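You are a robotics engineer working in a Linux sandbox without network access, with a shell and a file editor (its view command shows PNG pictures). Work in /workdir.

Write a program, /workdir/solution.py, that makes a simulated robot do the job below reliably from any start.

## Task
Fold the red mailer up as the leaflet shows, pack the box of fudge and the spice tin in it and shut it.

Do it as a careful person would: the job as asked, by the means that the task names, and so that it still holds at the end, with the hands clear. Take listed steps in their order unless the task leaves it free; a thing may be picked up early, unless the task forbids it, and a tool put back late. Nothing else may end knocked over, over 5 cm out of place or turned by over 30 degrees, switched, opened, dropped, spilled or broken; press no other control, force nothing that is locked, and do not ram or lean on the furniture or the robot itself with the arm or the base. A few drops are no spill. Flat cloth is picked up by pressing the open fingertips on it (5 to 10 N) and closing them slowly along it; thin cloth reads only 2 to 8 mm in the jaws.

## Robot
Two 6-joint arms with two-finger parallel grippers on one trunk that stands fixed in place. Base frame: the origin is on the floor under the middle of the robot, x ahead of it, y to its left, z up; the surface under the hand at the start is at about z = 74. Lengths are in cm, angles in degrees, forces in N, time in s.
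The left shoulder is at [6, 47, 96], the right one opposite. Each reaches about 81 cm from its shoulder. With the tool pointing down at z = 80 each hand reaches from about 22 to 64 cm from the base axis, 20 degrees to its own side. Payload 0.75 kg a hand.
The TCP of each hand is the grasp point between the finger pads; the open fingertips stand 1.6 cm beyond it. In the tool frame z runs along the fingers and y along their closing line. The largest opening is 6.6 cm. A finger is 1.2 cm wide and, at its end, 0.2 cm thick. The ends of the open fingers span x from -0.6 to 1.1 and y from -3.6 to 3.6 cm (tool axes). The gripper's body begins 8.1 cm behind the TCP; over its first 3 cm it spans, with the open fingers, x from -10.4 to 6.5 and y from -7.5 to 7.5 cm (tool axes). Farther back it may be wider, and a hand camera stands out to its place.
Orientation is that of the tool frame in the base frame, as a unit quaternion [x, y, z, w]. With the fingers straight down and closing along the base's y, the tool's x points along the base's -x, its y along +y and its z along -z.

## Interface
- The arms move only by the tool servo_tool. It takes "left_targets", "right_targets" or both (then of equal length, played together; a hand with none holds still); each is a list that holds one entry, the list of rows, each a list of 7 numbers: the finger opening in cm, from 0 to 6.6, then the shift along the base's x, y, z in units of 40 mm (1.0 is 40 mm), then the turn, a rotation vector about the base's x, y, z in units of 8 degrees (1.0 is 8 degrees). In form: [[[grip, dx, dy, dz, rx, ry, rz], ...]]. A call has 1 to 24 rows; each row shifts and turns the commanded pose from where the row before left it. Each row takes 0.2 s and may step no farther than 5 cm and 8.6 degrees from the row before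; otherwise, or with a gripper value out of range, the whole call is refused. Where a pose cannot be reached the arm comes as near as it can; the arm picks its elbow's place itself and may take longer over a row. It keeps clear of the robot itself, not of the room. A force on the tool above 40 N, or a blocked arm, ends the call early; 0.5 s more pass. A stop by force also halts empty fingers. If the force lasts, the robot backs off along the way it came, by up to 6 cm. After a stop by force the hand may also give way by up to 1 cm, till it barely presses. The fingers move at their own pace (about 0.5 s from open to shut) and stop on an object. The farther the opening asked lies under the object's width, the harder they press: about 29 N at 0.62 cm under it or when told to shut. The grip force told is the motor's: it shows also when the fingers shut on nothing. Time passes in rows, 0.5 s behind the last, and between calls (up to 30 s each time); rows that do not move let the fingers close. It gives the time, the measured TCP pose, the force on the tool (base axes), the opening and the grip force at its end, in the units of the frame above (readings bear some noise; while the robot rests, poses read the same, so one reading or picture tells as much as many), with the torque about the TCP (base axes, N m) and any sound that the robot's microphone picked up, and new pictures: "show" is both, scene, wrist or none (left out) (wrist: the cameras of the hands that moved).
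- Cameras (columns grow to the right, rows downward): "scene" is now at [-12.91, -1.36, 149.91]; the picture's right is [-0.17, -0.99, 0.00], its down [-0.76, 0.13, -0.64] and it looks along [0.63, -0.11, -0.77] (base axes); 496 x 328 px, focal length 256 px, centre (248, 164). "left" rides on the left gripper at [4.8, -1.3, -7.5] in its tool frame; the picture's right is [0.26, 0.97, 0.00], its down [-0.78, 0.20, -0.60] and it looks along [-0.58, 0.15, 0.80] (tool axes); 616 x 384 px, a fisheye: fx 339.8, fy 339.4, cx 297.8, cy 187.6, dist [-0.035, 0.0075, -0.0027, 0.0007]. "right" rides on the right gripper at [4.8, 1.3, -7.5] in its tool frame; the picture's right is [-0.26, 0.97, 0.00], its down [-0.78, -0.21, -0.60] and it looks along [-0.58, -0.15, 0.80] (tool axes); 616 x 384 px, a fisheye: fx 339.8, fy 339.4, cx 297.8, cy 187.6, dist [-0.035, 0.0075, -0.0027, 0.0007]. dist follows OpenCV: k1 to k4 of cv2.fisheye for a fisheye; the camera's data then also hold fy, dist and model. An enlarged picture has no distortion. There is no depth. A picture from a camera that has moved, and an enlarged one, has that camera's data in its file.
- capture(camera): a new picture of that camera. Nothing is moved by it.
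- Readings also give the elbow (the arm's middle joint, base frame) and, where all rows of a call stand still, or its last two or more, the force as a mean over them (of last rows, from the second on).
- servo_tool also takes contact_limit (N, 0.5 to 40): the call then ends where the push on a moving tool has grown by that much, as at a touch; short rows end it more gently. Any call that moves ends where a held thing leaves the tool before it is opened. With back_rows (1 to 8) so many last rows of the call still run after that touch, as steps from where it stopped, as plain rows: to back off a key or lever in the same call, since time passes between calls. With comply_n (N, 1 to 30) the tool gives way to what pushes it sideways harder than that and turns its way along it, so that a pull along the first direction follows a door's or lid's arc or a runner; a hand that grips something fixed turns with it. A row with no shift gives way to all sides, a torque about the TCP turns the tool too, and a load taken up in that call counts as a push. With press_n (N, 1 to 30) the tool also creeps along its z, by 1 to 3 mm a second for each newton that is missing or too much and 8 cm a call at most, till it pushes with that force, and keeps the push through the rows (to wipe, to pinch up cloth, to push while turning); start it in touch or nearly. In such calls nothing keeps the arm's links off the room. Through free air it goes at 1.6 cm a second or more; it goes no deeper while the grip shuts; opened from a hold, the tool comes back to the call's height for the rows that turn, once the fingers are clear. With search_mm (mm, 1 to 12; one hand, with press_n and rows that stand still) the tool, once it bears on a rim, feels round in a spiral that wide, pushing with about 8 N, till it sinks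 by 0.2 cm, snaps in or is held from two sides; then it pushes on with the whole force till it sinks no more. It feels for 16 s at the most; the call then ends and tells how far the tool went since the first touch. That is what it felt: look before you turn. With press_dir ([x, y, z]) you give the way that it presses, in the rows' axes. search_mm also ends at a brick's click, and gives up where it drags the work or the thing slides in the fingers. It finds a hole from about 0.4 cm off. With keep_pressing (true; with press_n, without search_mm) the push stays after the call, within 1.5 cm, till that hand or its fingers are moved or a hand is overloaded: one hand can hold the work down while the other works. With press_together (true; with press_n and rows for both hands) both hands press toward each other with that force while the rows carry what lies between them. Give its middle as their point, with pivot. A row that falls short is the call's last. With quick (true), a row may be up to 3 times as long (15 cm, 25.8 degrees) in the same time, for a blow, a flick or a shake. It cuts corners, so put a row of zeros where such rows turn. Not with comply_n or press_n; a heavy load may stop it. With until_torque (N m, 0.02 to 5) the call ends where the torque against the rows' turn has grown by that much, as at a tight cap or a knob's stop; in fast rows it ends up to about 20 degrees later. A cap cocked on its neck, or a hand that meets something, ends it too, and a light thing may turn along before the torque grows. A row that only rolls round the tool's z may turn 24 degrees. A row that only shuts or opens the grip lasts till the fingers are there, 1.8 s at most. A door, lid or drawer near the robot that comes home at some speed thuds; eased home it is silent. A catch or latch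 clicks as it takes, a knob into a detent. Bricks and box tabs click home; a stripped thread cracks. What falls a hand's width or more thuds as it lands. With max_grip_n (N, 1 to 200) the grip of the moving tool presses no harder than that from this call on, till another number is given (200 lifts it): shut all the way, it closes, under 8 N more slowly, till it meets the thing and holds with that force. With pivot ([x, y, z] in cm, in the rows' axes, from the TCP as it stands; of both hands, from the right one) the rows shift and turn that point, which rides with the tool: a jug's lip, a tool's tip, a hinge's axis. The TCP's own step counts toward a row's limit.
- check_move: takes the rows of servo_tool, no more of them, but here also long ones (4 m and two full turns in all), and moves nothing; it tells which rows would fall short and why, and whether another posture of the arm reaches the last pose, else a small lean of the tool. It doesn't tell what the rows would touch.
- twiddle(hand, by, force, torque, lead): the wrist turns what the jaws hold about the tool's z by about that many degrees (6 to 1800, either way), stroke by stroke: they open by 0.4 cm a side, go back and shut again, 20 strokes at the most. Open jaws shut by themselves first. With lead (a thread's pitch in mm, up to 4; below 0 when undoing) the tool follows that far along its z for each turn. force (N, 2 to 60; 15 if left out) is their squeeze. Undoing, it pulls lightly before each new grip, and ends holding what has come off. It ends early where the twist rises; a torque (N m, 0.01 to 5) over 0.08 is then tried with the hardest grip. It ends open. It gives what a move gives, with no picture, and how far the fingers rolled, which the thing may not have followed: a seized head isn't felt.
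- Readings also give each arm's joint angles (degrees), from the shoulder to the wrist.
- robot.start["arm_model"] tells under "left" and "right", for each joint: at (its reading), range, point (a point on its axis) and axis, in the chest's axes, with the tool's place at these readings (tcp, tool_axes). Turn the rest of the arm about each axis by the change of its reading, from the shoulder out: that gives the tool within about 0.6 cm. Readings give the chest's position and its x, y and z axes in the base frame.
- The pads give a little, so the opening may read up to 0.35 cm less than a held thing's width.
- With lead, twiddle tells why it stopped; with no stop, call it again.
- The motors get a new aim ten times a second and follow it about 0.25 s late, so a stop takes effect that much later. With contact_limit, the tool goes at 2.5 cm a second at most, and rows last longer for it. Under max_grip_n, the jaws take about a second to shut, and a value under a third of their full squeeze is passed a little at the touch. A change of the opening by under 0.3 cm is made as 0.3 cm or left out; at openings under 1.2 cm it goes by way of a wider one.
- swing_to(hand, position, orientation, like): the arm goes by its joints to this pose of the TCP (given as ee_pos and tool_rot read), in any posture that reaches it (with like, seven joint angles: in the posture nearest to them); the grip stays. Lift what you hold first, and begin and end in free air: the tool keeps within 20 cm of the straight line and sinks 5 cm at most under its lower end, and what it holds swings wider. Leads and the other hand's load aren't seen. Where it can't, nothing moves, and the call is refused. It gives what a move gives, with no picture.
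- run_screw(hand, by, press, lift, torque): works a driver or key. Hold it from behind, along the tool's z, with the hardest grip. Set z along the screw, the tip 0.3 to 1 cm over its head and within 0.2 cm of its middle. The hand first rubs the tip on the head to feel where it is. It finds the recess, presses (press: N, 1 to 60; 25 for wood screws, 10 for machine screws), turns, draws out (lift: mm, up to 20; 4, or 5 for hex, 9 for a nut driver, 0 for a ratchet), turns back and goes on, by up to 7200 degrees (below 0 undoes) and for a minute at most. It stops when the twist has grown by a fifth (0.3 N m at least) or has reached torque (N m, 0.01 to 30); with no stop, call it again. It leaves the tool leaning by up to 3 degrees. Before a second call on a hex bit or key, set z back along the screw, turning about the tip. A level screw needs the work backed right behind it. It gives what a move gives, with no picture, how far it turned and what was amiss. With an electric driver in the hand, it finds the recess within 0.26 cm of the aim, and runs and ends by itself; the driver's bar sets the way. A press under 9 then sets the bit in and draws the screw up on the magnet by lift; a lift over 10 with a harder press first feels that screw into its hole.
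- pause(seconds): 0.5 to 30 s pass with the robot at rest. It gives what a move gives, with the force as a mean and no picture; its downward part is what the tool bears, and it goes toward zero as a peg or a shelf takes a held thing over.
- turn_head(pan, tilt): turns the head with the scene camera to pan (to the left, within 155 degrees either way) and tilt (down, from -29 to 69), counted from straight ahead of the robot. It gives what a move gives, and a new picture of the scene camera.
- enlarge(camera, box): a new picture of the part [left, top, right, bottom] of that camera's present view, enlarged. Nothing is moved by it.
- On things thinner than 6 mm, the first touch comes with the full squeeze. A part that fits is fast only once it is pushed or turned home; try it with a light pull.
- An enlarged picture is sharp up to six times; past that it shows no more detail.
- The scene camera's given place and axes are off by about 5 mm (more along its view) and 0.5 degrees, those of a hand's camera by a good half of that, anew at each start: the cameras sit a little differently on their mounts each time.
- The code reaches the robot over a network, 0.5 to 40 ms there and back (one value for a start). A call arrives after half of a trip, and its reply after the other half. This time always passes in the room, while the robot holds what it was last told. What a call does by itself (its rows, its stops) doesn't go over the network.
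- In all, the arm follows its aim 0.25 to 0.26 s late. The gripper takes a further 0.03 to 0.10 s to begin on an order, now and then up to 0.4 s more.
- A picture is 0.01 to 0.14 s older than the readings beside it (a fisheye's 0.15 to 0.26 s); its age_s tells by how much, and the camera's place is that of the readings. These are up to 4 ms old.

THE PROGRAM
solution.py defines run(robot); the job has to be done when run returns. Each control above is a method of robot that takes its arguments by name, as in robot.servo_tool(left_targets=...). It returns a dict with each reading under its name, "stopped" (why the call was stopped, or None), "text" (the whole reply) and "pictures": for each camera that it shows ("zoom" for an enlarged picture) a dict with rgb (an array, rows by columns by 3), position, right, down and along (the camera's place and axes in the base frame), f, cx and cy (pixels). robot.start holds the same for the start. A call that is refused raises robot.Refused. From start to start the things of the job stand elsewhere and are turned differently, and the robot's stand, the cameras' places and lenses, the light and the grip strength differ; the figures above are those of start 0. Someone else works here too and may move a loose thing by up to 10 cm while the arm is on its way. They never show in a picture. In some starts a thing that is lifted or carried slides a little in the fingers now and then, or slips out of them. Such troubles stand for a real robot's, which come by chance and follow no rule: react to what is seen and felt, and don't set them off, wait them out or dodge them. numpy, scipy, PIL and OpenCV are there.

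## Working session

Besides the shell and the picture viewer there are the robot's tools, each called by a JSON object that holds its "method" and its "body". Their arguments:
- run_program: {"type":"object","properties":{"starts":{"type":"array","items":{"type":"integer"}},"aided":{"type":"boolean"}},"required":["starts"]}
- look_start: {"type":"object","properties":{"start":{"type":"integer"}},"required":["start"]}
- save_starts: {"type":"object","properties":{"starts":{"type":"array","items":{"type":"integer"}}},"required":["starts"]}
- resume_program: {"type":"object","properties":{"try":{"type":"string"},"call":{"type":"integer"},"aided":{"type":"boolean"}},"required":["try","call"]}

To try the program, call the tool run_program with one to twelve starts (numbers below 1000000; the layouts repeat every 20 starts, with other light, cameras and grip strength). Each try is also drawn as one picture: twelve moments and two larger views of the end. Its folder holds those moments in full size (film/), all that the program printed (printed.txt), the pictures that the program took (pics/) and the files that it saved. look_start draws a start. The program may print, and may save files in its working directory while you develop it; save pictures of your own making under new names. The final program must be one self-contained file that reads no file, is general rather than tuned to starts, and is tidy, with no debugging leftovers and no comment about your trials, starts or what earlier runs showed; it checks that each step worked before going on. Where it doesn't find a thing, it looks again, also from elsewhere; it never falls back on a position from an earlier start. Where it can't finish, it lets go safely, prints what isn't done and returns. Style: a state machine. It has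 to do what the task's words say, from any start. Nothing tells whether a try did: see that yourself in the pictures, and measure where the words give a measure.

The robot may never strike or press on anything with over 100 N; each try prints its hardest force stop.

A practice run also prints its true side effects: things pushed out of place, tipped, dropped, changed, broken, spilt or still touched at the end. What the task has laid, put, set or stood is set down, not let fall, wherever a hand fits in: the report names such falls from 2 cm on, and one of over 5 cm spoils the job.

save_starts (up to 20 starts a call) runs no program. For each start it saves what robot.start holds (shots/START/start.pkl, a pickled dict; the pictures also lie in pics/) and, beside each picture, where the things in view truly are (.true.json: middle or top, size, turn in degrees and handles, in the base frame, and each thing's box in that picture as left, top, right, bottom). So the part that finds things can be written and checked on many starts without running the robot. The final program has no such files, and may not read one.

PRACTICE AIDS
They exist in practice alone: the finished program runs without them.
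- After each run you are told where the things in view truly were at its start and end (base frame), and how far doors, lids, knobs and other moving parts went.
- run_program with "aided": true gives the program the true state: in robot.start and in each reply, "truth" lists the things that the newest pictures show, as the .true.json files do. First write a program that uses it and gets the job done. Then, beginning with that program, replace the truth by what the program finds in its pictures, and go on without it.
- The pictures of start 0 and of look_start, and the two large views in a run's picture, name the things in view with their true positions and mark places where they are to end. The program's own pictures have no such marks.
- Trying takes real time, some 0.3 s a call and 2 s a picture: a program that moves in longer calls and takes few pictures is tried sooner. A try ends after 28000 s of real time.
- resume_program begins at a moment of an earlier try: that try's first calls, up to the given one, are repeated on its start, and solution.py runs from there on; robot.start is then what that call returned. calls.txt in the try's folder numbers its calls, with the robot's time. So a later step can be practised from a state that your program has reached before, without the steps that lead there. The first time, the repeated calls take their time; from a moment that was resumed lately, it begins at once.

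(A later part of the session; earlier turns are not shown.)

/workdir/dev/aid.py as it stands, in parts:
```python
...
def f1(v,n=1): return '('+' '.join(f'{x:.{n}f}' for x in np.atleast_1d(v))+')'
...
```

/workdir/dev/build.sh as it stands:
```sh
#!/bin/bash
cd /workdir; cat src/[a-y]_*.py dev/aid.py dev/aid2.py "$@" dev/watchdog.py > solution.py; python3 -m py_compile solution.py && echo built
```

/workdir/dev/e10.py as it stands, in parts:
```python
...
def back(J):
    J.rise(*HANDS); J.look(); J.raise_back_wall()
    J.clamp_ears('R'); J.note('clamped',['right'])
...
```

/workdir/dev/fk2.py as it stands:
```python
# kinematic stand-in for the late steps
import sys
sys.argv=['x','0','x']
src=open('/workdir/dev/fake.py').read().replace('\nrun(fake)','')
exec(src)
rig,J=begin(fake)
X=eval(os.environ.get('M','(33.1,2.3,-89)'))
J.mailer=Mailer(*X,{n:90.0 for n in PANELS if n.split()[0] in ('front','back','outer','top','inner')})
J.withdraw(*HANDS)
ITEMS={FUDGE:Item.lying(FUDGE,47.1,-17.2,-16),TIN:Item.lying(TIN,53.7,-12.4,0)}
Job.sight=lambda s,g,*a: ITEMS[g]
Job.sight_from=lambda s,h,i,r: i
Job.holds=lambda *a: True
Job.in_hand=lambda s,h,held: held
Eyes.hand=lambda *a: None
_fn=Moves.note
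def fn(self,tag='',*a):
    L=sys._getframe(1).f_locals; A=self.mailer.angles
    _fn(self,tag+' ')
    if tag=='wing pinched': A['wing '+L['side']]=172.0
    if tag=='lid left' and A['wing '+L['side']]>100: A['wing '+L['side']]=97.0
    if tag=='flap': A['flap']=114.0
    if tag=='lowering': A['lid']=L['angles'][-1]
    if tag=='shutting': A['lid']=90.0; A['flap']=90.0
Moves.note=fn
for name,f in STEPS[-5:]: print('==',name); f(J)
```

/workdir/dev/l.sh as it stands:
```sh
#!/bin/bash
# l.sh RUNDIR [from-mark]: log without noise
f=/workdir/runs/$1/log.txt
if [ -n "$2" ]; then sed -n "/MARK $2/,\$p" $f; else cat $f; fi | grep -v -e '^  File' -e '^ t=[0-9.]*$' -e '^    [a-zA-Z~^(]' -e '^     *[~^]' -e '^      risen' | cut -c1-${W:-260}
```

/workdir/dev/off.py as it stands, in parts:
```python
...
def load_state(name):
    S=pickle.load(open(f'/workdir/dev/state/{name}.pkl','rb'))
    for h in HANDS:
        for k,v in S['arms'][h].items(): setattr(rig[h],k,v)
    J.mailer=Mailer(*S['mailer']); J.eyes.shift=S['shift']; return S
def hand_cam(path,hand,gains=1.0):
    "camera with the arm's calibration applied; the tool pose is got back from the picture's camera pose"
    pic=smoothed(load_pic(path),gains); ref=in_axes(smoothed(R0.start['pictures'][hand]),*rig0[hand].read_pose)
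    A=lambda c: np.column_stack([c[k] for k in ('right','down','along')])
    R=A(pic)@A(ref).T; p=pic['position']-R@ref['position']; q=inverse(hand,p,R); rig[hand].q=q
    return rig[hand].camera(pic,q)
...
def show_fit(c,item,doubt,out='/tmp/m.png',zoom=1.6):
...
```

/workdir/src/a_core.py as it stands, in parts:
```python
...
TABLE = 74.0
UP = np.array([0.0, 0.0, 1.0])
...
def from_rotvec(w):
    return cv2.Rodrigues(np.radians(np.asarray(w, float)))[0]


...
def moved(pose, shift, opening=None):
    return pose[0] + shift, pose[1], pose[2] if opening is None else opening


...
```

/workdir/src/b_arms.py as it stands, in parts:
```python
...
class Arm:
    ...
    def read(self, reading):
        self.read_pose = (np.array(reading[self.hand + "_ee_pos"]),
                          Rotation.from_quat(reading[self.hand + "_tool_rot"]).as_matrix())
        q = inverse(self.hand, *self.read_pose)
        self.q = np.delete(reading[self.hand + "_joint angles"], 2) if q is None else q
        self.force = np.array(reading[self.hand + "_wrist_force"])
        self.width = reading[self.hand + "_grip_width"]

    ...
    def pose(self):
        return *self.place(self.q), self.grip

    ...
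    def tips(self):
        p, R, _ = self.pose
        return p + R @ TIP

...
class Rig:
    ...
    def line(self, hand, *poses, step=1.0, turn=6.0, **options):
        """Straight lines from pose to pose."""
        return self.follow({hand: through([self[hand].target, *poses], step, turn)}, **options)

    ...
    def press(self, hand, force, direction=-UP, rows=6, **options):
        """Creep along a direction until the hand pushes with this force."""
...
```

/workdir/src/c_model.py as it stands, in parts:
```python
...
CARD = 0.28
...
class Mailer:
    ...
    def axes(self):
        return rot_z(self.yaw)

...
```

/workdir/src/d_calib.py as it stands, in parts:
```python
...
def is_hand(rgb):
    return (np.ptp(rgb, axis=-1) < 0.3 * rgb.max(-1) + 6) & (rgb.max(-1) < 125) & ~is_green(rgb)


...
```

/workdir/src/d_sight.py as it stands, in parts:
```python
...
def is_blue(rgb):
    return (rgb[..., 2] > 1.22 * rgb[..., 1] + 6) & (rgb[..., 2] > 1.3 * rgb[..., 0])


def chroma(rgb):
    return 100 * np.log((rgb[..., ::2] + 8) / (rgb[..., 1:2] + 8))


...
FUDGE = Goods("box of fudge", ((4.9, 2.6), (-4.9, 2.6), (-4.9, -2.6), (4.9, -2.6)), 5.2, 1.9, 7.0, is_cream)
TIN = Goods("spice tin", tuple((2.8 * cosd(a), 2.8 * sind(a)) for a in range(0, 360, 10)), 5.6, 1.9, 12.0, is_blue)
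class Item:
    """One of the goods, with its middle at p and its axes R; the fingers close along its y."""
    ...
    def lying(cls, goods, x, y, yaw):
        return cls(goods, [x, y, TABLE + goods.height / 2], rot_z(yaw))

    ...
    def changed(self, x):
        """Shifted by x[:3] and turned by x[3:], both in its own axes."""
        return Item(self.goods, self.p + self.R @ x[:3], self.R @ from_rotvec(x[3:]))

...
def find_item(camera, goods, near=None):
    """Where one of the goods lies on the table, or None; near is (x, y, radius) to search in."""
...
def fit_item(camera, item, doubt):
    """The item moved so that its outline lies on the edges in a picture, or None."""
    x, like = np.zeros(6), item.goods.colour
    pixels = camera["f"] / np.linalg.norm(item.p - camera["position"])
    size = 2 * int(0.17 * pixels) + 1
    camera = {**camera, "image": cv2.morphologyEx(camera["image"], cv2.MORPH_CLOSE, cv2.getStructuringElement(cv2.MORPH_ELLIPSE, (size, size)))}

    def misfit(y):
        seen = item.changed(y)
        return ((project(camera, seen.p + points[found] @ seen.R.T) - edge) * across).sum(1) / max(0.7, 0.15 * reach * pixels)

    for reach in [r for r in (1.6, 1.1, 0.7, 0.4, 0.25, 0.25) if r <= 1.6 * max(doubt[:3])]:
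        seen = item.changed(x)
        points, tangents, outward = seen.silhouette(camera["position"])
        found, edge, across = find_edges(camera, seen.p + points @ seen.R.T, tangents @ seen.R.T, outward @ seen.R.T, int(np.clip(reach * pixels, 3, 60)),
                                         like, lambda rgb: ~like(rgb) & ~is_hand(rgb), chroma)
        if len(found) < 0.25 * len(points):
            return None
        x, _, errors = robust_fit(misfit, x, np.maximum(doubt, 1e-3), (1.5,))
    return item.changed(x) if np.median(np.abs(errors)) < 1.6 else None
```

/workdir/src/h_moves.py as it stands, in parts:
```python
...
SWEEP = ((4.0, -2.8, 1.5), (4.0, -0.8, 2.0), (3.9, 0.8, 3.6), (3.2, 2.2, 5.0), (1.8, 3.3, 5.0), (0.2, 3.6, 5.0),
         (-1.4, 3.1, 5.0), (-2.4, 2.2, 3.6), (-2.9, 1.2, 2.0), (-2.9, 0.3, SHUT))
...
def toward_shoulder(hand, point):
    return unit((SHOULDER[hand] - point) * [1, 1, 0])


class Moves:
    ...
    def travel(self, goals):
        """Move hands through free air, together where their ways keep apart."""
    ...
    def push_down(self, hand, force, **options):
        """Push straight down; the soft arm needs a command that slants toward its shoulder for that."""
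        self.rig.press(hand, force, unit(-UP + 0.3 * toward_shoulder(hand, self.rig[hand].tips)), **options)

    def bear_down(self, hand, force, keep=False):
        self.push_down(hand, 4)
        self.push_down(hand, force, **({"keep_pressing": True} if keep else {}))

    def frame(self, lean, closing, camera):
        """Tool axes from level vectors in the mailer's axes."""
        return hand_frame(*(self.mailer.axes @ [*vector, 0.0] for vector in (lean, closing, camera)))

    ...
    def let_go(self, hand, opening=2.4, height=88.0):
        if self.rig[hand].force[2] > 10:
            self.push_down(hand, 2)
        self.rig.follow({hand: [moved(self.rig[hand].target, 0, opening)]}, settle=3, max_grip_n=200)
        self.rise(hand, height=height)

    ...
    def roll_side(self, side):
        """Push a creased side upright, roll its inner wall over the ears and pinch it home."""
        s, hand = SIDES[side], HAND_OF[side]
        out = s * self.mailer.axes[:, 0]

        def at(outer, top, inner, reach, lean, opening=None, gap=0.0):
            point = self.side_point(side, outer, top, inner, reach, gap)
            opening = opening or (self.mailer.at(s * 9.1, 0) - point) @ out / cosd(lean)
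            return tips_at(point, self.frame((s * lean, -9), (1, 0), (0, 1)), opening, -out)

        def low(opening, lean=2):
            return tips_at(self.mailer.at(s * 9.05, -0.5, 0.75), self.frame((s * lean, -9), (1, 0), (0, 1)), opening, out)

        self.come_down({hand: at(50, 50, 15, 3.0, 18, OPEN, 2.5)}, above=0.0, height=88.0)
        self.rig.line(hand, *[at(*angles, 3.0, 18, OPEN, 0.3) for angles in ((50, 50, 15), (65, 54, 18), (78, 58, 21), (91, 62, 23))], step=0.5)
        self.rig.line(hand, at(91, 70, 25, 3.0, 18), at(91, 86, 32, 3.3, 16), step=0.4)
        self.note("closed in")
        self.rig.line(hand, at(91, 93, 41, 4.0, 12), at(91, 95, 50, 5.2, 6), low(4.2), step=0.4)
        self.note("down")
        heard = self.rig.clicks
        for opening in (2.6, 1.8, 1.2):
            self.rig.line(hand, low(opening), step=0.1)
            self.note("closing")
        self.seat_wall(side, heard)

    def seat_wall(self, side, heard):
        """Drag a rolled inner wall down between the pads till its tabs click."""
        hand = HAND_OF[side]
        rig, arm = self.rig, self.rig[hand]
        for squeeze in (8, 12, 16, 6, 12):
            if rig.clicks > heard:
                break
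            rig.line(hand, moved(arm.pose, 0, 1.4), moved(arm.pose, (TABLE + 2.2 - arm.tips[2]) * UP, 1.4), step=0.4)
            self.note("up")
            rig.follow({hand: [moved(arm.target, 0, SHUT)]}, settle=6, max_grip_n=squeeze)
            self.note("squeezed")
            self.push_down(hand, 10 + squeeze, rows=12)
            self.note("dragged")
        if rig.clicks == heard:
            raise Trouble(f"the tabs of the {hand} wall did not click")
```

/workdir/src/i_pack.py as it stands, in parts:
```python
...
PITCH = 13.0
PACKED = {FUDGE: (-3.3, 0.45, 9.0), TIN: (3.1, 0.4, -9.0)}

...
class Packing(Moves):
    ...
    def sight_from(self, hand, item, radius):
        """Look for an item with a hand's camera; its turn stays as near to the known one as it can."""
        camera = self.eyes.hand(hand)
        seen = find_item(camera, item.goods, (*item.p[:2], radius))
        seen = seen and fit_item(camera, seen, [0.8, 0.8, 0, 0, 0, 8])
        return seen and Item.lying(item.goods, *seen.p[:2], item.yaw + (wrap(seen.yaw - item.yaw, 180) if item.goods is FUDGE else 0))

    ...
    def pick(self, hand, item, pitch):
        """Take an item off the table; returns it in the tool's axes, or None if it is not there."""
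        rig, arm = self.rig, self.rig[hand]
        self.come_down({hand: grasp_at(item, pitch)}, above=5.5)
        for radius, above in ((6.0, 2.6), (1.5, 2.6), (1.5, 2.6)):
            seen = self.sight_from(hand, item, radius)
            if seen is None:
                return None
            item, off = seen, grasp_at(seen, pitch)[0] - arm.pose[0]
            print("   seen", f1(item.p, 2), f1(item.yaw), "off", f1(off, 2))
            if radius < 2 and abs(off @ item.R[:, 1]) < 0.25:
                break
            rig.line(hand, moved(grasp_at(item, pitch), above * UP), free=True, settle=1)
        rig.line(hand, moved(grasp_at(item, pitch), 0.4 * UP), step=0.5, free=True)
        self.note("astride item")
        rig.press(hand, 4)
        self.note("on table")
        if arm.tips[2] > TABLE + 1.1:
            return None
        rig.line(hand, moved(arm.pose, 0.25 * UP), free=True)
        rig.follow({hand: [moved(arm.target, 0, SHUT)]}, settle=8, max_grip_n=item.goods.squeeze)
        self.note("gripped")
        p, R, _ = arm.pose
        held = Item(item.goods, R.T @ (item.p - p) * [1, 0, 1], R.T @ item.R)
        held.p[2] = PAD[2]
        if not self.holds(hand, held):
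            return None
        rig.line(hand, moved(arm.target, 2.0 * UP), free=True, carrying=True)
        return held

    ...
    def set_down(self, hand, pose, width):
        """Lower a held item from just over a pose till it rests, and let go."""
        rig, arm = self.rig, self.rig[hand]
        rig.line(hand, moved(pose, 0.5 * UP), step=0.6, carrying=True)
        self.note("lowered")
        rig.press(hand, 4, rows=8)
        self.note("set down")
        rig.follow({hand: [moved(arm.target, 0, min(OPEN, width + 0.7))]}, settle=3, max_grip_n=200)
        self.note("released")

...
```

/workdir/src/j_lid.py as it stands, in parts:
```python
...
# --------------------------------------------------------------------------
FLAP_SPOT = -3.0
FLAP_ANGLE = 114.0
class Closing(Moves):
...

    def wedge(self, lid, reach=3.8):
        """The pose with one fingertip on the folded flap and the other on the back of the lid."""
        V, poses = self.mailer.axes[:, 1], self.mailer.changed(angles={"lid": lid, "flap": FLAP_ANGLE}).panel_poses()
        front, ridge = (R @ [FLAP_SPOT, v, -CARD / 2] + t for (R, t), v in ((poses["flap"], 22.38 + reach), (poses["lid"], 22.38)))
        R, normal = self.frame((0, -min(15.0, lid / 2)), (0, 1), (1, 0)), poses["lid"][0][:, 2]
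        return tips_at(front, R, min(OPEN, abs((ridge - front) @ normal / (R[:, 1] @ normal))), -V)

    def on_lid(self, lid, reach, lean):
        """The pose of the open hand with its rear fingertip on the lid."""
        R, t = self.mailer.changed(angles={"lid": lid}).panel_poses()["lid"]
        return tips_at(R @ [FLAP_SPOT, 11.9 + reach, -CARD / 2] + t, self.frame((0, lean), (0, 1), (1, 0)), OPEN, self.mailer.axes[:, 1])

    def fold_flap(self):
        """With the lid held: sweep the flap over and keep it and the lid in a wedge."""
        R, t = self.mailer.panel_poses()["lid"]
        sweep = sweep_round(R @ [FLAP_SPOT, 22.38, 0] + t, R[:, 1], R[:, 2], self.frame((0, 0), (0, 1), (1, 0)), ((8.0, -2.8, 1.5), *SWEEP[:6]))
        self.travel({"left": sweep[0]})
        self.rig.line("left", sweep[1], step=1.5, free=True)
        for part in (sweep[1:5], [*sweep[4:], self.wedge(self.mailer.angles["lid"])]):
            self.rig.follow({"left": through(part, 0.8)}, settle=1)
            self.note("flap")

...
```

View /tmp/m.png

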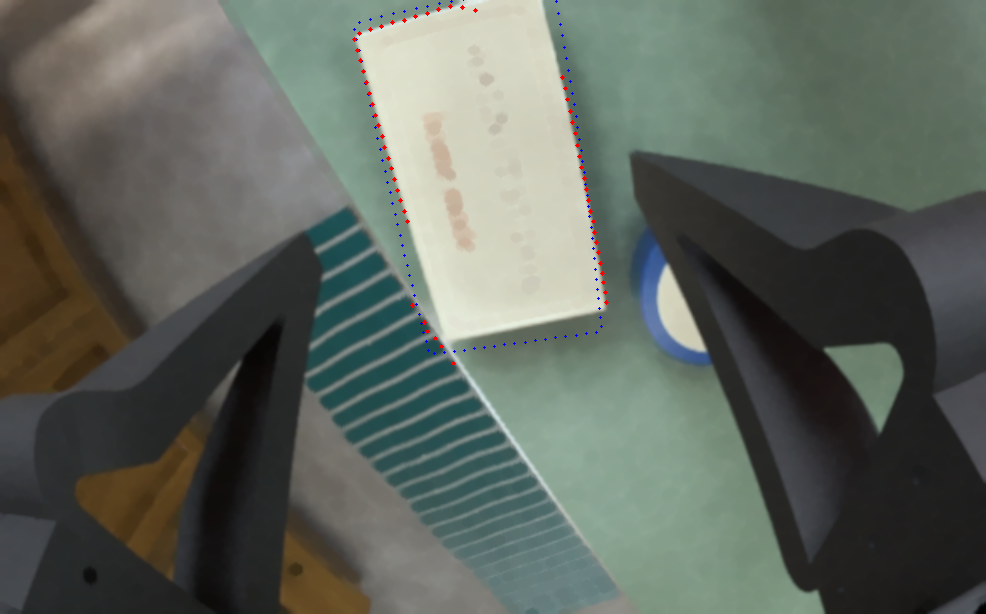

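```bash
cd /workdir; python3 - <<'E'
p='src/d_sight.py'; s=open(p).read()
s=s.replace('''def chroma(rgb):
    return 100 * np.log((rgb[..., ::2] + 8) / (rgb[..., 1:2] + 8))
''','''def shade(rgb):
    """Hue and brightness, on scales that do not depend on the exposure."""
    logs = 100 * np.log(rgb + 8)
    return logs - logs[..., 1:2] * [1.0, 0.6, 1.0]
''')
s=s.replace('''like, lambda rgb: ~like(rgb) & ~is_hand(rgb), chroma)''','''like, beyond, shade)''')
s=s.replace('''    def misfit(y):
        seen = item.changed(y)''','''    def beyond(rgb):
        return (~like(rgb) | (rgb[..., 1] < 120) & (rgb[..., 1] > rgb[..., 0])) & ~(is_hand(rgb) & (rgb[..., 2] > 0.92 * rgb[..., 1])) & ~is_blue(rgb)

    def misfit(y):
        seen = item.changed(y)''')
open(p,'w').write(s)
E
python3 - <<'E'
exec(open('/workdir/dev/off.py').read())
load_state('58_604.2')
c=hand_cam('runs/040_start58/pics/525_right','right',np.array([.92,.98,1.02]))
show_fit(c,find_item(c,FUDGE,(47.4,-17.2,6)),[0.8,0.8,0.6,0,0,8])
E
cat dev/t_sight.py
```

```text
88 of 98; 91 of 98; 90 of 98; 88 of 98; 88 of 98; (array([ 47.51, -16.99,  73.99]), np.float64(163.77664077482038))
exec(open('/workdir/dev/off.py').read())
import time
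def things(n,c):
    T=json.load(open(f'/workdir/shots/{n}/pics/000_{c}.true.json')); T=T if isinstance(T,list) else T['things']; return {t['name']:t for t in T}
for n in range(20):
    S=pickle.load(open(f'/workdir/shots/{n}/start.pkl','rb')); T=things(n,'scene')|things(n,'right')
    t0=time.time(); cam=smoothed(S['pictures']['scene']); m=find_blank(cam); t=T['red mailer']; t1=time.time()
    o=f"{n:2d} {t1-t0:.1f}s "+(f"{m.x-t['centre'][0]:5.1f} {m.y-t['centre'][1]:5.1f} {wrap(m.yaw-t['yaw']):4.0f}" if m else 'NONE')
    for c in ('scene','right'):
        g=table_gains(smoothed(S['pictures'][c]),m); cam=smoothed(S['pictures'][c],1.0 if g is None else g)
        for G in (FUDGE,TIN):
            it=find_item(cam,G); t=T.get(G.name)
            o+=' | '
            if it is None: o+='none             '; continue
            f=fit_item(cam,it,[1,1,0,0,0,8]); i=f or it
            o+=f"{i.p[0]-t['centre'][0]:5.1f} {i.p[1]-t['centre'][1]:5.1f} {wrap(i.yaw-t['yaw'],180)*(G is FUDGE):4.0f}{'f' if f else '-'}"
    print(o)
```

View /tmp/m.png

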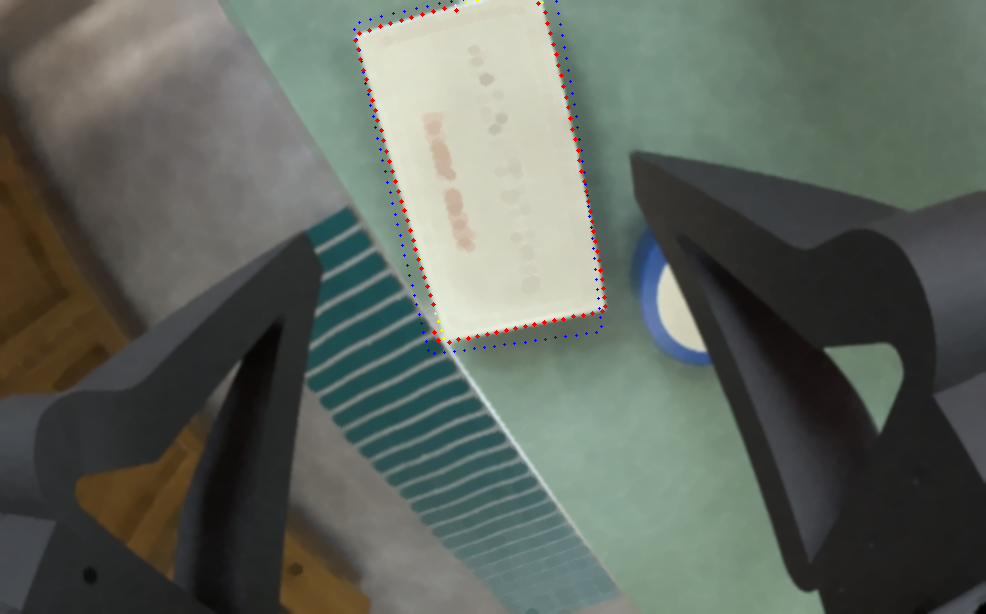

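```bash
cd /workdir; python3 - <<'E'
p='src/i_pack.py'; s=open(p).read()
s=s.replace('''        """Look for an item with a hand's camera; its turn stays as near to the known one as it can."""''','''        """Look for an item with a hand's camera, which also tells the hand's height; the item's turn changes as little as it can."""''')
s=s.replace('''        seen = seen and fit_item(camera, seen, [0.8, 0.8, 0, 0, 0, 8])
        return seen and Item.lying(''','''        seen = seen and fit_item(camera, seen, [0.8, 0.8, 0.6, 0, 0, 8])
        if seen is None:
            return None
        self.rig[hand].base[2] += item.p[2] - seen.p[2]
        print("   height corrected by", f1(item.p[2] - seen.p[2], 2))
        return Item.lying(''')
s=s.replace('''        rig.press(hand, 4)
        self.note("on table")''','''        self.push_down(hand, 3)
        self.note("on table")''')
s=s.replace("rig.press(hand, 4, rows=8)","self.push_down(hand, 3)")
open(p,'w').write(s)
p='src/h_moves.py'; s=open(p).read()
s=s.replace('''    def bear_down(self, hand, force, keep=False):
        self.push_down(hand, 4)
''','''    def touch(self, hand, height=CARD):
        """Lower the fingertips onto a surface of known height, and correct the hand's own height by that."""
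        arm = self.rig[hand]
        self.push_down(hand, 4)
        R = arm.pose[1]
        lowest = arm.tips[2] - 0.5 * abs(R[2, 0]) - (arm.width / 2 + 0.1) * abs(R[2, 1])
        print("   touch", hand, f1(TABLE + height - lowest, 2))
        arm.base[2] += np.clip(TABLE + height - lowest, -0.8, 0.8)

    def bear_down(self, hand, force, keep=False, height=CARD):
        self.touch(hand, height)
''')
s=s.replace('''        self.note("down")
''','''        self.note("down")
        self.touch(hand)
''')
s=s.replace('''            self.push_down(hand, 10 + squeeze, rows=12)
''','''            rig.line(hand, moved(arm.target, (1.4 + 0.07 * squeeze) * (0.2 * toward_shoulder(hand, arm.tips) - UP)), step=0.3)
''')
s=s.replace('''        if self.rig[hand].force[2] > 10:
            self.push_down(hand, 2)
''','''        if self.rig[hand].force[2] > 12:
            self.push_down(hand, 3)
''')
open(p,'w').write(s)
E
dev/build.sh dev/e20.py; python3 -c "
import pickle
S=pickle.load(open('/workdir/dev/state/58_604.2.pkl','rb'))
for h in S['arms']: print(h,S['arms'][h]['base'],S['arms'][h]['tool'])"
```

```text
built
left [-0.25479412 -0.18057314  0.12431061] [-0.02297444 -0.05347064  0.04188821]
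right [ 0.40439089  0.38642825 -0.6633643 ] [-0.1344919  -0.10019551 -0.07281338]
```

{"method": "resume_program", "body": {"try": "040_start58", "call": 471, "aided": true}}

```text
start 58: the program ran to its end; ended at 765 s after 122 calls; force stops 0; side effects: gift mailer lid is still touched; gift mailer right dust is still touched; picture: runs/041_start58/film.png
truly, at the start (base frame, cm): red mailer middle [34.2, 13.7, 74.1], turned -103.0 degrees; box of fudge middle [38.4, -12.9, 74.9], turned -23.0 degrees; red mailer inside top [34.6, 13.6, 74.3], turned -103.0 degrees; spice tin middle [53.7, -12.4, 74.9], turned 63.0 degrees; red mailer front wall middle [25.9, 15.6, 74.1], turned to -0.0 degrees (shut 90.0, open 0.0); red mailer back wall middle [42.7, 11.7, 74.1], turned to -0.0 degrees (shut 90.0, open 0.0); red mailer right outer wall middle [31.5, 1.9, 74.1], turned to -0.0 degrees (shut 90.0, open 0.0); red mailer left outer wall middle [37.0, 25.4, 74.1], turned to -0.0 degrees (shut 90.0, open 0.0); red mailer right front ear middle [23.5, 5.0, 74.1], turned to -0.0 degrees (shut 90.0, open 0.0); red mailer left front ear middle [28.5, 26.2, 74.1], turned to -0.0 degrees (shut 90.0, open 0.0); red mailer right back ear middle [40.0, 1.1, 74.1], turned to 0.0 degrees (shut 90.0, open 0.0); red mailer left back ear middle [45.0, 22.3, 74.1], turned to 0.0 degrees (shut 90.0, open 0.0); red mailer right wall top middle [30.6, -1.6, 74.1], turned to 0.0 degrees (shut 90.0, open 0.0); red mailer left wall top middle [37.9, 28.9, 74.1], turned to 0.0 degrees (shut 90.0, open 0.0); red mailer lid middle [50.9, 9.7, 74.1], turned to -0.0 degrees (shut 90.0, open 0.0); red mailer right inner wall middle [29.8, -5.0, 74.1], turned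 to 0.0 degrees (shut 90.0, open 0.0)
truly, at the end (base frame, cm): red mailer middle [32.7, 2.0, 74.3], turned -93.0 degrees; box of fudge middle [33.2, 5.9, 75.4], turned 178.0 degrees; red mailer inside top [33.1, 2.0, 74.5], turned -93.0 degrees; spice tin middle [32.8, -0.9, 75.4], turned -1.0 degrees; red mailer right lid wing middle [37.5, -3.5, 86.2], turned to 172.0 degrees (shut 90.0, open 0.0); red mailer lid middle [38.2, 1.8, 86.1], turned to -1.9 degrees (shut 90.0, open 0.0); red mailer right wall top middle [32.1, -6.4, 81.0], turned to 80.8 degrees (shut 90.0, open 0.0); red mailer left lid wing middle [36.2, 9.2, 86.1], turned to 101.8 degrees (shut 90.0, open 0.0); red mailer tuck flap middle [38.4, 1.9, 94.2], turned to 0.0 degrees (shut 90.0, open 0.0); red mailer right back ear middle [35.2, -6.6, 77.5], turned to 89.5 degrees (shut 90.0, open 0.0); red mailer right inner wall middle [32.2, -6.1, 77.8], turned to 98.5 degrees (shut 90.0, open 0.0); red mailer left wall top middle [33.1, 10.6, 80.7], turned to 86.3 degrees (shut 90.0, open 0.0); red mailer right outer wall middle [32.1, -6.8, 77.7], turned to 89.6 degrees (shut 90.0, open 0.0); red mailer back wall middle [38.1, 1.7, 77.6], turned to 90.0 degrees (shut 90.0, open 0.0); red mailer left back ear middle [36.2, 10.4, 77.3], turned to 89.5 degrees (shut 90.0, open 0.0); red mailer right front ear middle [29.1, -6.3, 77.5], turned to 89.5 degrees (shut 90.0, open 0.0)
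truly, parts that move: red mailer front wall turns from 90 (shut) to 0 (open) degrees: -0 at the start, -0 to 89.4 on the way, 89.4 at the end; red mailer back wall turns from 90 (shut) to 0 (open) degrees: -0 at the start, -0 to 90.1 on the way, 90 at the end; red mailer right outer wall turns from 90 (shut) to 0 (open) degrees: -0 at the start, -0 to 90 on the way, 89.6 at the end; red mailer left outer wall turns from 90 (shut) to 0 (open) degrees: -0 at the start, -0 to 89.6 on the way, 89.6 at the end; red mailer right front ear turns from 90 (shut) to 0 (open) degrees: -0 at the start, -0 to 89.8 on the way, 89.5 at the end; red mailer left front ear turns from 90 (shut) to 0 (open) degrees: -0 at the start, -0 to 89.5 on the way, 89.5 at the end; red mailer right back ear turns from 90 (shut) to 0 (open) degrees: 0 at the start, 0 to 89.8 on the way, 89.5 at the end; red mailer left back ear turns from 90 (shut) to 0 (open) degrees: 0 at the start, 0 to 89.5 on the way, 89.5 at the end
```

```bash
cd /workdir; dev/l.sh 041_start58
```

```text
begin t=604.2 | l (30.93 31.88 19.70) e(0.00 0.00 0.00) F(3 -2 -0) g2.42 | r (30.80 -21.50 19.86) e(0.00 0.00 0.00) F(1 2 -1) g2.37 || dge=(47.1, -17.2, 74.9, -16.0, 0) || tin=(53.7, -12.4, 74.9, 63.0, 0) || M=(32.6, 1.5, 74.1, -90.0, 0) | back ear R 89.5 | fr
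box of fudge (array([ 47.39, -17.16,  74.95]), np.float64(163.8740397029916)) [47.1, -17.2, 74.9]
spice tin (array([ 54.58, -12.55,  74.95]), np.float64(0.0035325024151606904)) [53.7, -12.4, 74.9]
plan right 163.8740397029916 13.0
   height corrected by (0.90)
   seen (47.55 -16.98 74.95) (163.8) off (0.09 0.12 -6.41)
   height corrected by (-0.15)
   seen (47.58 -16.91 74.95) (163.8) off (-0.01 -0.09 -2.38)
astride item t=613.4 | l (30.81 31.95 19.69) e(-0.11 0.07 -0.01) F(2 -1 -1) g2.42 | r (47.30 -16.90 0.80) e(0.00 0.00 0.00) F(-2 -1 2) g6.59 | back 90.1 | front 89.3
on table t=615.1 | r (47.42 -16.90 0.14) e(0.00 0.00 0.00) F(2 1 16) g6.59
gripped t=619.6 | r (47.24 -16.96 0.22) e(-0.15 -0.05 0.04) F(4 4 0) g5.09 || dge=(47.0, -17.2, 75.0, -16.0, 0)
   in hand (0.10 0.00 0.95) -> ('(0.37 0.12 0.89)', '(-0.8 2.3 0.7)')
   look ('right',) -> 32.56 1.54 -89.8 moved 0.52 0.10 -0.1 n=[171, 34] [-0.2  -0.67 -0.31 -0.13 -0.02  0.05] {'lid': 0.6, 'back': 89.0} true [32.6, 1.5, 74.1] -90.0
   in hand (0.37 0.12 0.89) -> ('(0.33 0.09 0.83)', '(-0.1 -1.2 -1.0)')
over the box t=635.1 | l (30.76 32.01 19.82) e(-0.17 0.13 0.12) F(0 -1 -0) g2.42 | r (32.92 5.18 8.15) e(-0.11 0.11 -0.03) F(-2 -6 -1) g5.09 || dge=(32.6, 5.3, 83.1, -179.0, 11) | back ear L 89.5 | inner L 93.0
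lowered t=638.3 | r (33.14 5.21 1.44) e(0.11 0.14 0.06) F(-1 1 -1) g5.09 || dge=(32.9, 5.3, 76.4, -179.0, 11)
set down t=640.1 | r (33.09 5.11 0.71) e(0.00 0.00 0.00) F(0 1 6) g5.09 || dge=(32.8, 5.2, 75.7, -180.0, 10)
released t=641.6 | r (33.11 5.10 0.75) e(0.03 -0.01 0.04) F(-1 -3 5) g5.86 || dge=(32.8, 5.3, 75.2, 180.0, 0) || M=(32.6, 1.6, 74.1, -91.0, 0)
packed t=644.2 | r (31.86 3.80 8.59) e(0.00 0.00 0.00) F(2 6 -1) g5.94 || dge=(32.8, 5.1, 75.2, -180.0, 0) || M=(32.6, 1.5, 74.1, -91.0, 0)
   look () -> 32.53 1.50 -90.6 moved -0.03 -0.04 -0.8 n=[216] {'lid': -0.3, 'back': 89.6} true [32.6, 1.5, 74.1] -91.0
in t=655.0 | r (31.13 -21.58 19.82) e(0.00 0.00 0.00) F(2 3 -0) g5.94
#### MARK fudge t 656.1 call 514
spice tin (array([ 54.49, -12.53,  74.95]), np.float64(0.007135985240452465)) [53.7, -12.4, 74.9]
plan right 60.00713598524045 13.0
   height corrected by (0.98)
   seen (53.75 -13.00 74.95) (60.0) off (-0.73 -0.41 -6.20)
   height corrected by (-0.49)
   seen (53.92 -12.91 74.95) (60.0) off (0.08 0.08 -2.28)
astride item t=664.0 | l (30.77 31.97 19.94) e(-0.16 0.10 0.24) F(0 0 -1) g2.42 | r (53.96 -12.82 0.61) e(0.00 0.00 0.00) F(-5 -4 1) g6.59
on table t=665.7 | r (54.26 -12.66 0.36) e(0.00 0.00 0.00) F(0 -3 14) g6.59
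gripped t=670.4 | r (53.94 -12.69 0.34) e(-0.21 0.01 -0.01) F(3 2 0) g5.50 || tin=(53.8, -12.5, 75.0, 63.0, 0)
   in hand (0.20 0.00 0.95) -> ('(0.34 0.17 0.93)', '(0.3 0.2 -0.0)')
   look ('right',) -> 32.52 1.52 -90.6 moved -0.00 0.03 -0.1 n=[173, 24] [-0.19 -0.1  -0.28 -0.03  0.01  0.01] {'lid': 0.3, 'back': 89.3} true [32.6, 1.5, 74.1] -91.0
   in hand (0.34 0.17 0.93) -> ('(0.33 0.16 0.89)', '(0.4 1.1 -0.0)')
over the box t=689.9 | r (33.12 -1.45 8.31) e(0.12 0.09 0.10) F(-2 -6 -1) g5.50 || tin=(32.7, -1.1, 82.8, 3.0, 10)
lowered t=693.6 | r (33.24 -1.45 1.77) e(0.24 0.10 0.36) F(-2 -3 9) g5.49 || tin=(32.9, -1.1, 76.3, 2.0, 10)
set down t=695.3 || dge=(32.8, 5.2, 75.2, -180.0, 0) || M=(32.6, 1.6, 74.1, -91.0, 0)
released t=697.1 | r (33.28 -1.50 1.78) e(0.03 -0.03 -0.01) F(-2 -4 2) g6.34 || dge=(32.9, 5.6, 75.2, -180.0, 0) || tin=(32.9, -1.3, 75.2, 2.0, 0) || M=(32.6, 1.7, 74.1, -91.0, 0)
packed t=699.6 | r (32.17 -0.14 9.98) e(0.00 0.00 0.00) F(0 -2 -2) g6.35 || dge=(32.8, 5.7, 75.2, -180.0, 0) || tin=(32.9, -1.2, 75.2, 2.0, 0)
   look () -> 32.55 1.70 -90.7 moved 0.02 0.17 -0.0 n=[227] {'lid': -0.1, 'back': 89.5} true [32.6, 1.7, 74.1] -91.0
in t=709.5 | r (31.07 -21.57 19.99) e(0.00 0.00 0.00) F(2 2 1) g6.35
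#### MARK tin t 710.6 call 555
lid held t=722.9 | l (38.15 7.53 13.02) e(0.02 -0.05 0.08) F(2 -2 -0) g0.18 | r (30.99 -21.77 20.01) e(-0.08 -0.20 0.01) F(1 1 -0) g6.35 || dge=(32.9, 5.7, 75.2, -180.0, 0) | lid -0.9
   look () -> 32.62 1.71 -90.9 moved 0.07 0.01 -0.2 n=[205] {'lid': -1.3, 'back': 89.6} true [32.6, 1.7, 74.1] -91.0
sweep t=735.0 | l (37.98 7.52 13.07) e(-0.15 -0.06 0.14) F(0 2 -0) g0.19 | r (39.01 -9.63 12.92) e(0.59 -0.30 -0.01) F(5 -2 -3) g5.02 || dge=(32.7, 5.8, 75.2, 178.0, 0) || tin=(32.6, -1.1, 75.2, 0.0, 0) || M=(32.4, 1.9, 74.1, -93.0, 0) | wing R 23.6
sweep t=737.6 | l (38.08 7.64 13.05) e(-0.05 0.06 0.12) F(1 1 0) g0.18 | r (37.53 -4.76 12.79) e(-0.03 -0.05 -0.17) F(-3 -4 2) g5.06 || dge=(32.9, 5.8, 75.3, 180.0, 0) || tin=(32.8, -1.1, 75.3, 2.0, 0) || M=(32.6, 1.9, 74.2, -91.0, 0) | wing R 120.5
sweep t=738.9 | l (38.21 7.71 13.06) e(0.07 0.13 0.13) F(2 1 -1) g0.18 | r (37.93 -3.27 12.80) e(-0.05 -0.05 -0.14) F(-3 -5 2) g1.98 || dge=(33.1, 5.7, 75.3, -179.0, 0) || tin=(33.2, -1.2, 75.3, 3.0, 0) || M=(32.9, 1.8, 74.2, -90.0, 0) | wing R 155.7
wing pinched t=740.9 | r (37.96 -3.29 12.76) e(0.08 -0.06 -0.17) F(2 -0 0) g0.59 || dge=(32.9, 5.8, 75.3, 180.0, 0) || tin=(32.9, -1.1, 75.3, 2.0, 0) || M=(32.6, 1.9, 74.2, -91.0, 0) | wing R 172.0
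lid left t=744.0 | l (38.24 17.24 12.72) e(0.00 0.00 0.00) F(2 -2 -2) g3.98 || dge=(33.0, 5.9, 75.3, 179.0, 0) || tin=(32.8, -1.0, 75.3, 1.0, 0) || M=(32.6, 2.0, 74.2, -92.0, 0)
   look () -> 32.52 1.99 -92.2 moved -0.10 0.29 -1.3 n=[230] {'lid': -1.4, 'back': 89.4} true [32.6, 2.0, 74.2] -92.0
sweep t=748.8 | l (39.29 12.96 12.72) e(0.38 0.25 -0.21) F(5 2 -2) g4.93 | r (37.70 -3.12 12.84) e(-0.17 0.10 -0.10) F(0 0 -1) g0.58 || dge=(32.7, 5.9, 75.3, 180.0, 0) || tin=(32.6, -1.0, 75.3, 2.0, 0) || M=(32.4, 2.0, 74.2, -91.0, 0) | wing L 24.6
sweep t=751.3 | l (37.87 8.15 12.92) e(0.03 0.01 -0.04) F(-3 3 2) g4.98 | r (37.91 -3.25 12.84) e(0.02 -0.02 -0.09) F(2 -1 0) g0.58 || dge=(33.0, 5.9, 75.3, 179.0, 0) || tin=(32.9, -1.0, 75.3, 0.0, 0) || M=(32.7, 2.0, 74.2, -93.0, 0) | lid -1.7 | wing L 118.6
sweep t=752.7 | l (38.20 6.65 12.90) e(0.02 0.02 -0.05) F(-3 4 2) g1.78 | r (38.01 -3.29 12.89) e(0.12 -0.06 -0.05) F(2 -1 -0) g0.58 || dge=(33.5, 6.0, 75.3, 176.0, 1) || tin=(33.0, -0.9, 75.4, -2.0, 1) || M=(32.9, 2.1, 74.2, -95.0, 1) | wing L 156.1
wing pinched t=754.6 | l (38.20 6.66 12.86) e(0.12 0.03 -0.08) F(2 -0 -0) g0.58 || dge=(33.2, 5.9, 75.3, 178.0, 1) || tin=(32.8, -0.9, 75.4, -1.0, 1) || M=(32.7, 2.0, 74.2, -93.0, 1) | wing L 172.0
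lid left t=763.7 | l (38.17 16.40 12.97) e(0.00 0.00 0.00) F(3 -2 -2) g5.02 | r (37.91 -3.24 12.97) e(0.02 -0.01 0.03) F(1 1 -3) g0.58 || dge=(33.2, 5.9, 75.4, 178.0, 1) || tin=(32.8, -1.0, 75.4, -1.0, 1) || M=(32.7, 2.0, 74.3, -93.0, 1) | wing L 101.8
   look () -> 32.66 2.07 -93.0 moved 0.15 0.07 -0.8 n=[215] {'lid': 2.2, 'back': 86.6} true [32.7, 2.0, 74.3] -93.0
#### MARK wings t 764.8 call 593
Traceback (most recent call last):
<run_path>.Trouble: the left hand cannot reach [ 42.5   4.8 100.6]
```

```bash
cd /workdir; python3 - <<'E'
p='src/j_lid.py'; s=open(p).read()
s=s.replace('FLAP_SPOT = -3.0','FLAP_SPOT, FLAP_LEAN = -2.0, -14.0')
s=s.replace('self.frame((0, -min(15.0, lid / 2)), (0, 1), (1, 0))','self.flap_frame(-min(15.0, lid / 2))')
s=s.replace('self.frame((0, lean), (0, 1), (1, 0))','self.flap_frame(lean)')
s=s.replace('self.frame((0, 0), (0, 1), (1, 0)), ((8.0, -2.8, 1.5), *SWEEP[:6]))','self.flap_frame(0), SWEEP[:6])')
s=s.replace('''        self.travel({"left": sweep[0]})
        self.rig.line("left", sweep[1], step=1.5, free=True)
        for part in (sweep[1:5], [*sweep[4:], self.wedge(self.mailer.angles["lid"])]):''','''        self.travel({"left": moved(sweep[0], -9 * R[:, 0])})
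        self.rig.line("left", sweep[0], step=1.5, free=True)
        for part in (sweep[:4], [*sweep[3:], self.wedge(self.mailer.angles["lid"])]):''')
s=s.replace('''    def wedge(self''','''    def flap_frame(self, lean):
        """Tool axes for the left hand over the lid; lean is toward the back."""
        return from_rotvec(-lean * self.mailer.axes[:, 0]) @ self.frame((FLAP_LEAN, 0), (0, 1), (1, 0))

    def wedge(self''')
open(p,'w').write(s)
p='src/i_pack.py'; s=open(p).read()
s=s.replace("PACKED = {FUDGE: (-3.3, 0.45, 9.0), TIN: (3.1, 0.4, -9.0)}","PACKED = {FUDGE: (-3.3, 0.45, 9.0), TIN: (3.5, 0.4, -9.0)}")
open(p,'w').write(s)
E
dev/build.sh dev/e20.py;  M='(32.7,2,-93)' python3 dev/fk2.py 2>&1 | cut -c1-200 | tail -16
```

```text
built
lid left  t 151.0 calls 63 gap 9 plat 9 (17 28 121 92 68 -147) (38 32 112 114 52 -146) {'l:lid': -0.4, 'l:wing L': -0.4}
== flap
flap  t 163.0 calls 67 gap 9 plat 9 (49 30 67 10 73 134) (38 32 112 114 52 -146) {'l:flap': -0.4}
flap  t 165.7 calls 68 gap 6.2 plat 9 (51 29 77 10 63 134) (38 32 112 114 52 -146) {'l:lid': -0.0, 'l:flap': -0.1}
lid left  t 169.2 calls 69 gap 6.2 plat 9 (51 29 77 10 63 134) (25 26 126 106 61 -152) {'r:lid': -0.4, 'r:flap': 0.1, 'r:wing R': -0.4}
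wall top held  t 178.3 calls 74 gap 5.6 plat 5.2 (51 29 77 10 63 134) (53 25 110 30 28 -149) {'r:outer R': -0.0, 'r:top R': -0.2, 'r:inner R': -0.2, 'r:front ear R': 0.4}
== shut
lowering  t 180.4 calls 75 gap 5.4 plat 5.2 (60 22 96 -5 43 148) (53 25 110 30 28 -149) {'l:lid': -0.7, 'l:flap': -0.7}
lowering  t 182.1 calls 76 gap 4.4 plat 5.2 (62 23 100 -8 37 153) (53 25 110 30 28 -149) {'l:lid': -0.9, 'l:flap': -0.9}
lowering  t 183.8 calls 77 gap 3.8 plat 5.1 (62 25 102 -9 34 154) (53 25 110 30 28 -149) {'l:lid': -0.5, 'l:flap': -0.2}
shutting  t 185.3 calls 78 gap 3.8 plat 4.9 (61 26 100 1 38 146) (53 25 110 30 28 -149) {'l:lid': -0.3, 'l:flap': -0.0, 'l:front': 0.2}
shutting  t 186.8 calls 79 gap 3.8 plat 5.2 (57 30 95 17 49 134) (53 25 110 30 28 -149) {'l:lid': 0.1}
pressed  t 189.3 calls 80 gap 3.9 plat 5.2 (57 30 95 18 48 133) (53 25 110 30 28 -149) {'l:lid': -0.3}
shut  t 210.4 calls 82 gap 3.8 plat 5.2 (57 27 94 16 53 135) (53 25 110 30 28 -149) {'l:lid': -0.3}
later  t 215.4 calls 83 gap 9 plat 9 (57 27 94 16 53 135) (53 25 110 30 28 -149) 
end  t 245.7 calls 87 gap 3.8 plat 5.2 (31 -9 121 -0 67 121) (45 3 108 0 69 135) {'r:lid': 0.1, 'r:front ear R': 0.4, 'r:outer R': -0.0, 'r:top R': -0.2, 'r:inner R': -0.2, 'r:wing R': 0.1}
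```

{"method": "resume_program", "body": {"try": "041_start58", "call": 593, "aided": true}}

```text
start 58: the program ran to its end; ended at 794 s after 19 calls; force stops 0; side effects: gift mailer lid is still touched; gift mailer right side is still touched; gift mailer right roll is still touched; picture: runs/042_start58/film.png
truly, at the start (base frame, cm): red mailer middle [34.2, 13.7, 74.1], turned -103.0 degrees; box of fudge middle [38.4, -12.9, 74.9], turned -23.0 degrees; red mailer inside top [34.6, 13.6, 74.3], turned -103.0 degrees; spice tin middle [53.7, -12.4, 74.9], turned 63.0 degrees; red mailer front wall middle [25.9, 15.6, 74.1], turned to -0.0 degrees (shut 90.0, open 0.0); red mailer back wall middle [42.7, 11.7, 74.1], turned to -0.0 degrees (shut 90.0, open 0.0); red mailer right outer wall middle [31.5, 1.9, 74.1], turned to -0.0 degrees (shut 90.0, open 0.0); red mailer left outer wall middle [37.0, 25.4, 74.1], turned to -0.0 degrees (shut 90.0, open 0.0); red mailer right front ear middle [23.5, 5.0, 74.1], turned to -0.0 degrees (shut 90.0, open 0.0); red mailer left front ear middle [28.5, 26.2, 74.1], turned to -0.0 degrees (shut 90.0, open 0.0); red mailer right back ear middle [40.0, 1.1, 74.1], turned to 0.0 degrees (shut 90.0, open 0.0); red mailer left back ear middle [45.0, 22.3, 74.1], turned to 0.0 degrees (shut 90.0, open 0.0); red mailer right wall top middle [30.6, -1.6, 74.1], turned to 0.0 degrees (shut 90.0, open 0.0); red mailer left wall top middle [37.9, 28.9, 74.1], turned to 0.0 degrees (shut 90.0, open 0.0); red mailer lid middle [50.9, 9.7, 74.1], turned to -0.0 degrees (shut 90.0, open 0.0); red mailer right inner wall middle [29.8, -5.0, 74.1], turned to 0.0 degrees (shut 90.0, open 0.0)
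truly, at the end (base frame, cm): red mailer middle [32.3, 1.9, 74.1], turned -78.0 degrees; box of fudge middle [31.7, 6.0, 75.2], turned -168.0 degrees; red mailer inside top [32.7, 2.0, 74.3], turned -78.0 degrees; spice tin middle [32.9, -1.0, 75.2], turned 12.0 degrees; red mailer right wall top middle [34.0, -6.4, 80.7], turned to 80.8 degrees (shut 90.0, open 0.0); red mailer right lid wing middle [35.3, -4.8, 85.1], turned to 103.4 degrees (shut 90.0, open 0.0); red mailer tuck flap middle [33.6, 2.2, 93.4], turned to 8.2 degrees (shut 90.0, open 0.0); red mailer right inner wall middle [33.9, -6.0, 77.6], turned to 98.5 degrees (shut 90.0, open 0.0); red mailer right outer wall middle [34.1, -6.7, 77.4], turned to 90.4 degrees (shut 90.0, open 0.0); red mailer lid middle [36.1, 2.7, 85.7], turned to 13.9 degrees (shut 90.0, open 0.0); red mailer left lid wing middle [32.4, 9.3, 85.1], turned to 101.7 degrees (shut 90.0, open 0.0); red mailer front wall middle [27.0, 0.8, 77.4], turned to 89.5 degrees (shut 90.0, open 0.0); red mailer back wall middle [37.5, 3.0, 77.4], turned to 91.2 degrees (shut 90.0, open 0.0); red mailer left wall top middle [30.5, 10.2, 80.7], turned to 86.3 degrees (shut 90.0, open 0.0); red mailer left inner wall middle [30.6, 9.9, 77.5], turned to 93.1 degrees (shut 90.0, open 0.0); red mailer left outer wall middle [30.5, 10.6, 77.4], turned to 89.6 degrees (shut 90.0, open 0.0)
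truly, parts that move: red mailer front wall turns from 90 (shut) to 0 (open) degrees: -0 at the start, -0 to 89.5 on the way, 89.5 at the end; red mailer back wall turns from 90 (shut) to 0 (open) degrees: -0 at the start, -0 to 91.2 on the way, 91.2 at the end; red mailer right outer wall turns from 90 (shut) to 0 (open) degrees: -0 at the start, -0 to 90.4 on the way, 90.4 at the end; red mailer left outer wall turns from 90 (shut) to 0 (open) degrees: -0 at the start, -0 to 89.6 on the way, 89.6 at the end; red mailer right front ear turns from 90 (shut) to 0 (open) degrees: -0 at the start, -0 to -0 on the way, -0 at the end; red mailer left front ear turns from 90 (shut) to 0 (open) degrees: -0 at the start, -0 to 89.5 on the way, 89.5 at the end; red mailer right back ear turns from 90 (shut) to 0 (open) degrees: 0 at the start, 0 to 0 on the way, 0 at the end; red mailer left back ear turns from 90 (shut) to 0 (open) degrees: 0 at the start, 0 to 0 on the way, 0 at the end
```

```bash
cd /workdir; dev/l.sh 042_start58 | sed -e 's/|| dge=([^)]*)//' -e 's/|| tin=([^)]*)//'
```

```text
begin t=764.8 | l (38.14 16.44 12.95) e(0.00 0.00 0.00) F(3 -1 -2) g5.02 | r (37.89 -3.25 13.00) e(0.00 0.00 0.00) F(-0 0 -3) g0.58   || M=(32.7, 2.0, 74.3, -93.0, 1) | back 90.0 | front 89.5 
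flap t=777.2 | l (39.55 4.00 20.38) e(0.61 0.25 -0.00) F(7 -5 2) g4.99 | r (37.43 -2.98 13.06) e(-0.44 0.26 0.06) F(-2 0 -3) g0.59   || M=(32.4, 2.0, 74.4, -91.0, 1) | flap 17.6 | lid 0.9
flap t=780.0 | l (38.15 4.20 16.85) e(1.32 0.37 1.06) F(8 1 13) g3.55 | r (36.95 -2.84 12.92) e(-0.91 0.41 -0.07) F(-4 -1 -6) g0.70   || M=(32.2, 1.8, 74.3, -87.0, 1) | back 91.2 | flap 17.0 |
lid left t=783.7 | l (37.12 3.87 15.94) e(0.34 0.03 0.15) F(2 1 2) g3.62 | r (35.84 -12.64 12.79) e(0.00 0.00 0.00) F(3 1 -3) g4.96   || M=(32.4, 1.7, 74.1, -80.0, 0) | flap 8.3 | front ear L
   look () -> 32.25 1.65 -78.8 moved -0.41 -0.42 14.1 n=[177] {'lid': 6.7, 'back': 95.5} true [32.4, 1.7, 74.1] -80.0
wall top held t=793.1 | l (37.00 3.88 15.73) e(0.22 0.03 -0.06) F(1 1 3) g3.62 | r (32.71 -6.92 7.18) e(0.00 0.00 0.00) F(-3 -7 19) g0.61   || M=(32.3, 1.9, 74.1, -78.0, 0) | outer R 90.4
#### MARK flap t 794.1 call 612
Traceback (most recent call last):
<run_path>.Trouble: the left hand cannot reach [30.8  4.  88.5]
```

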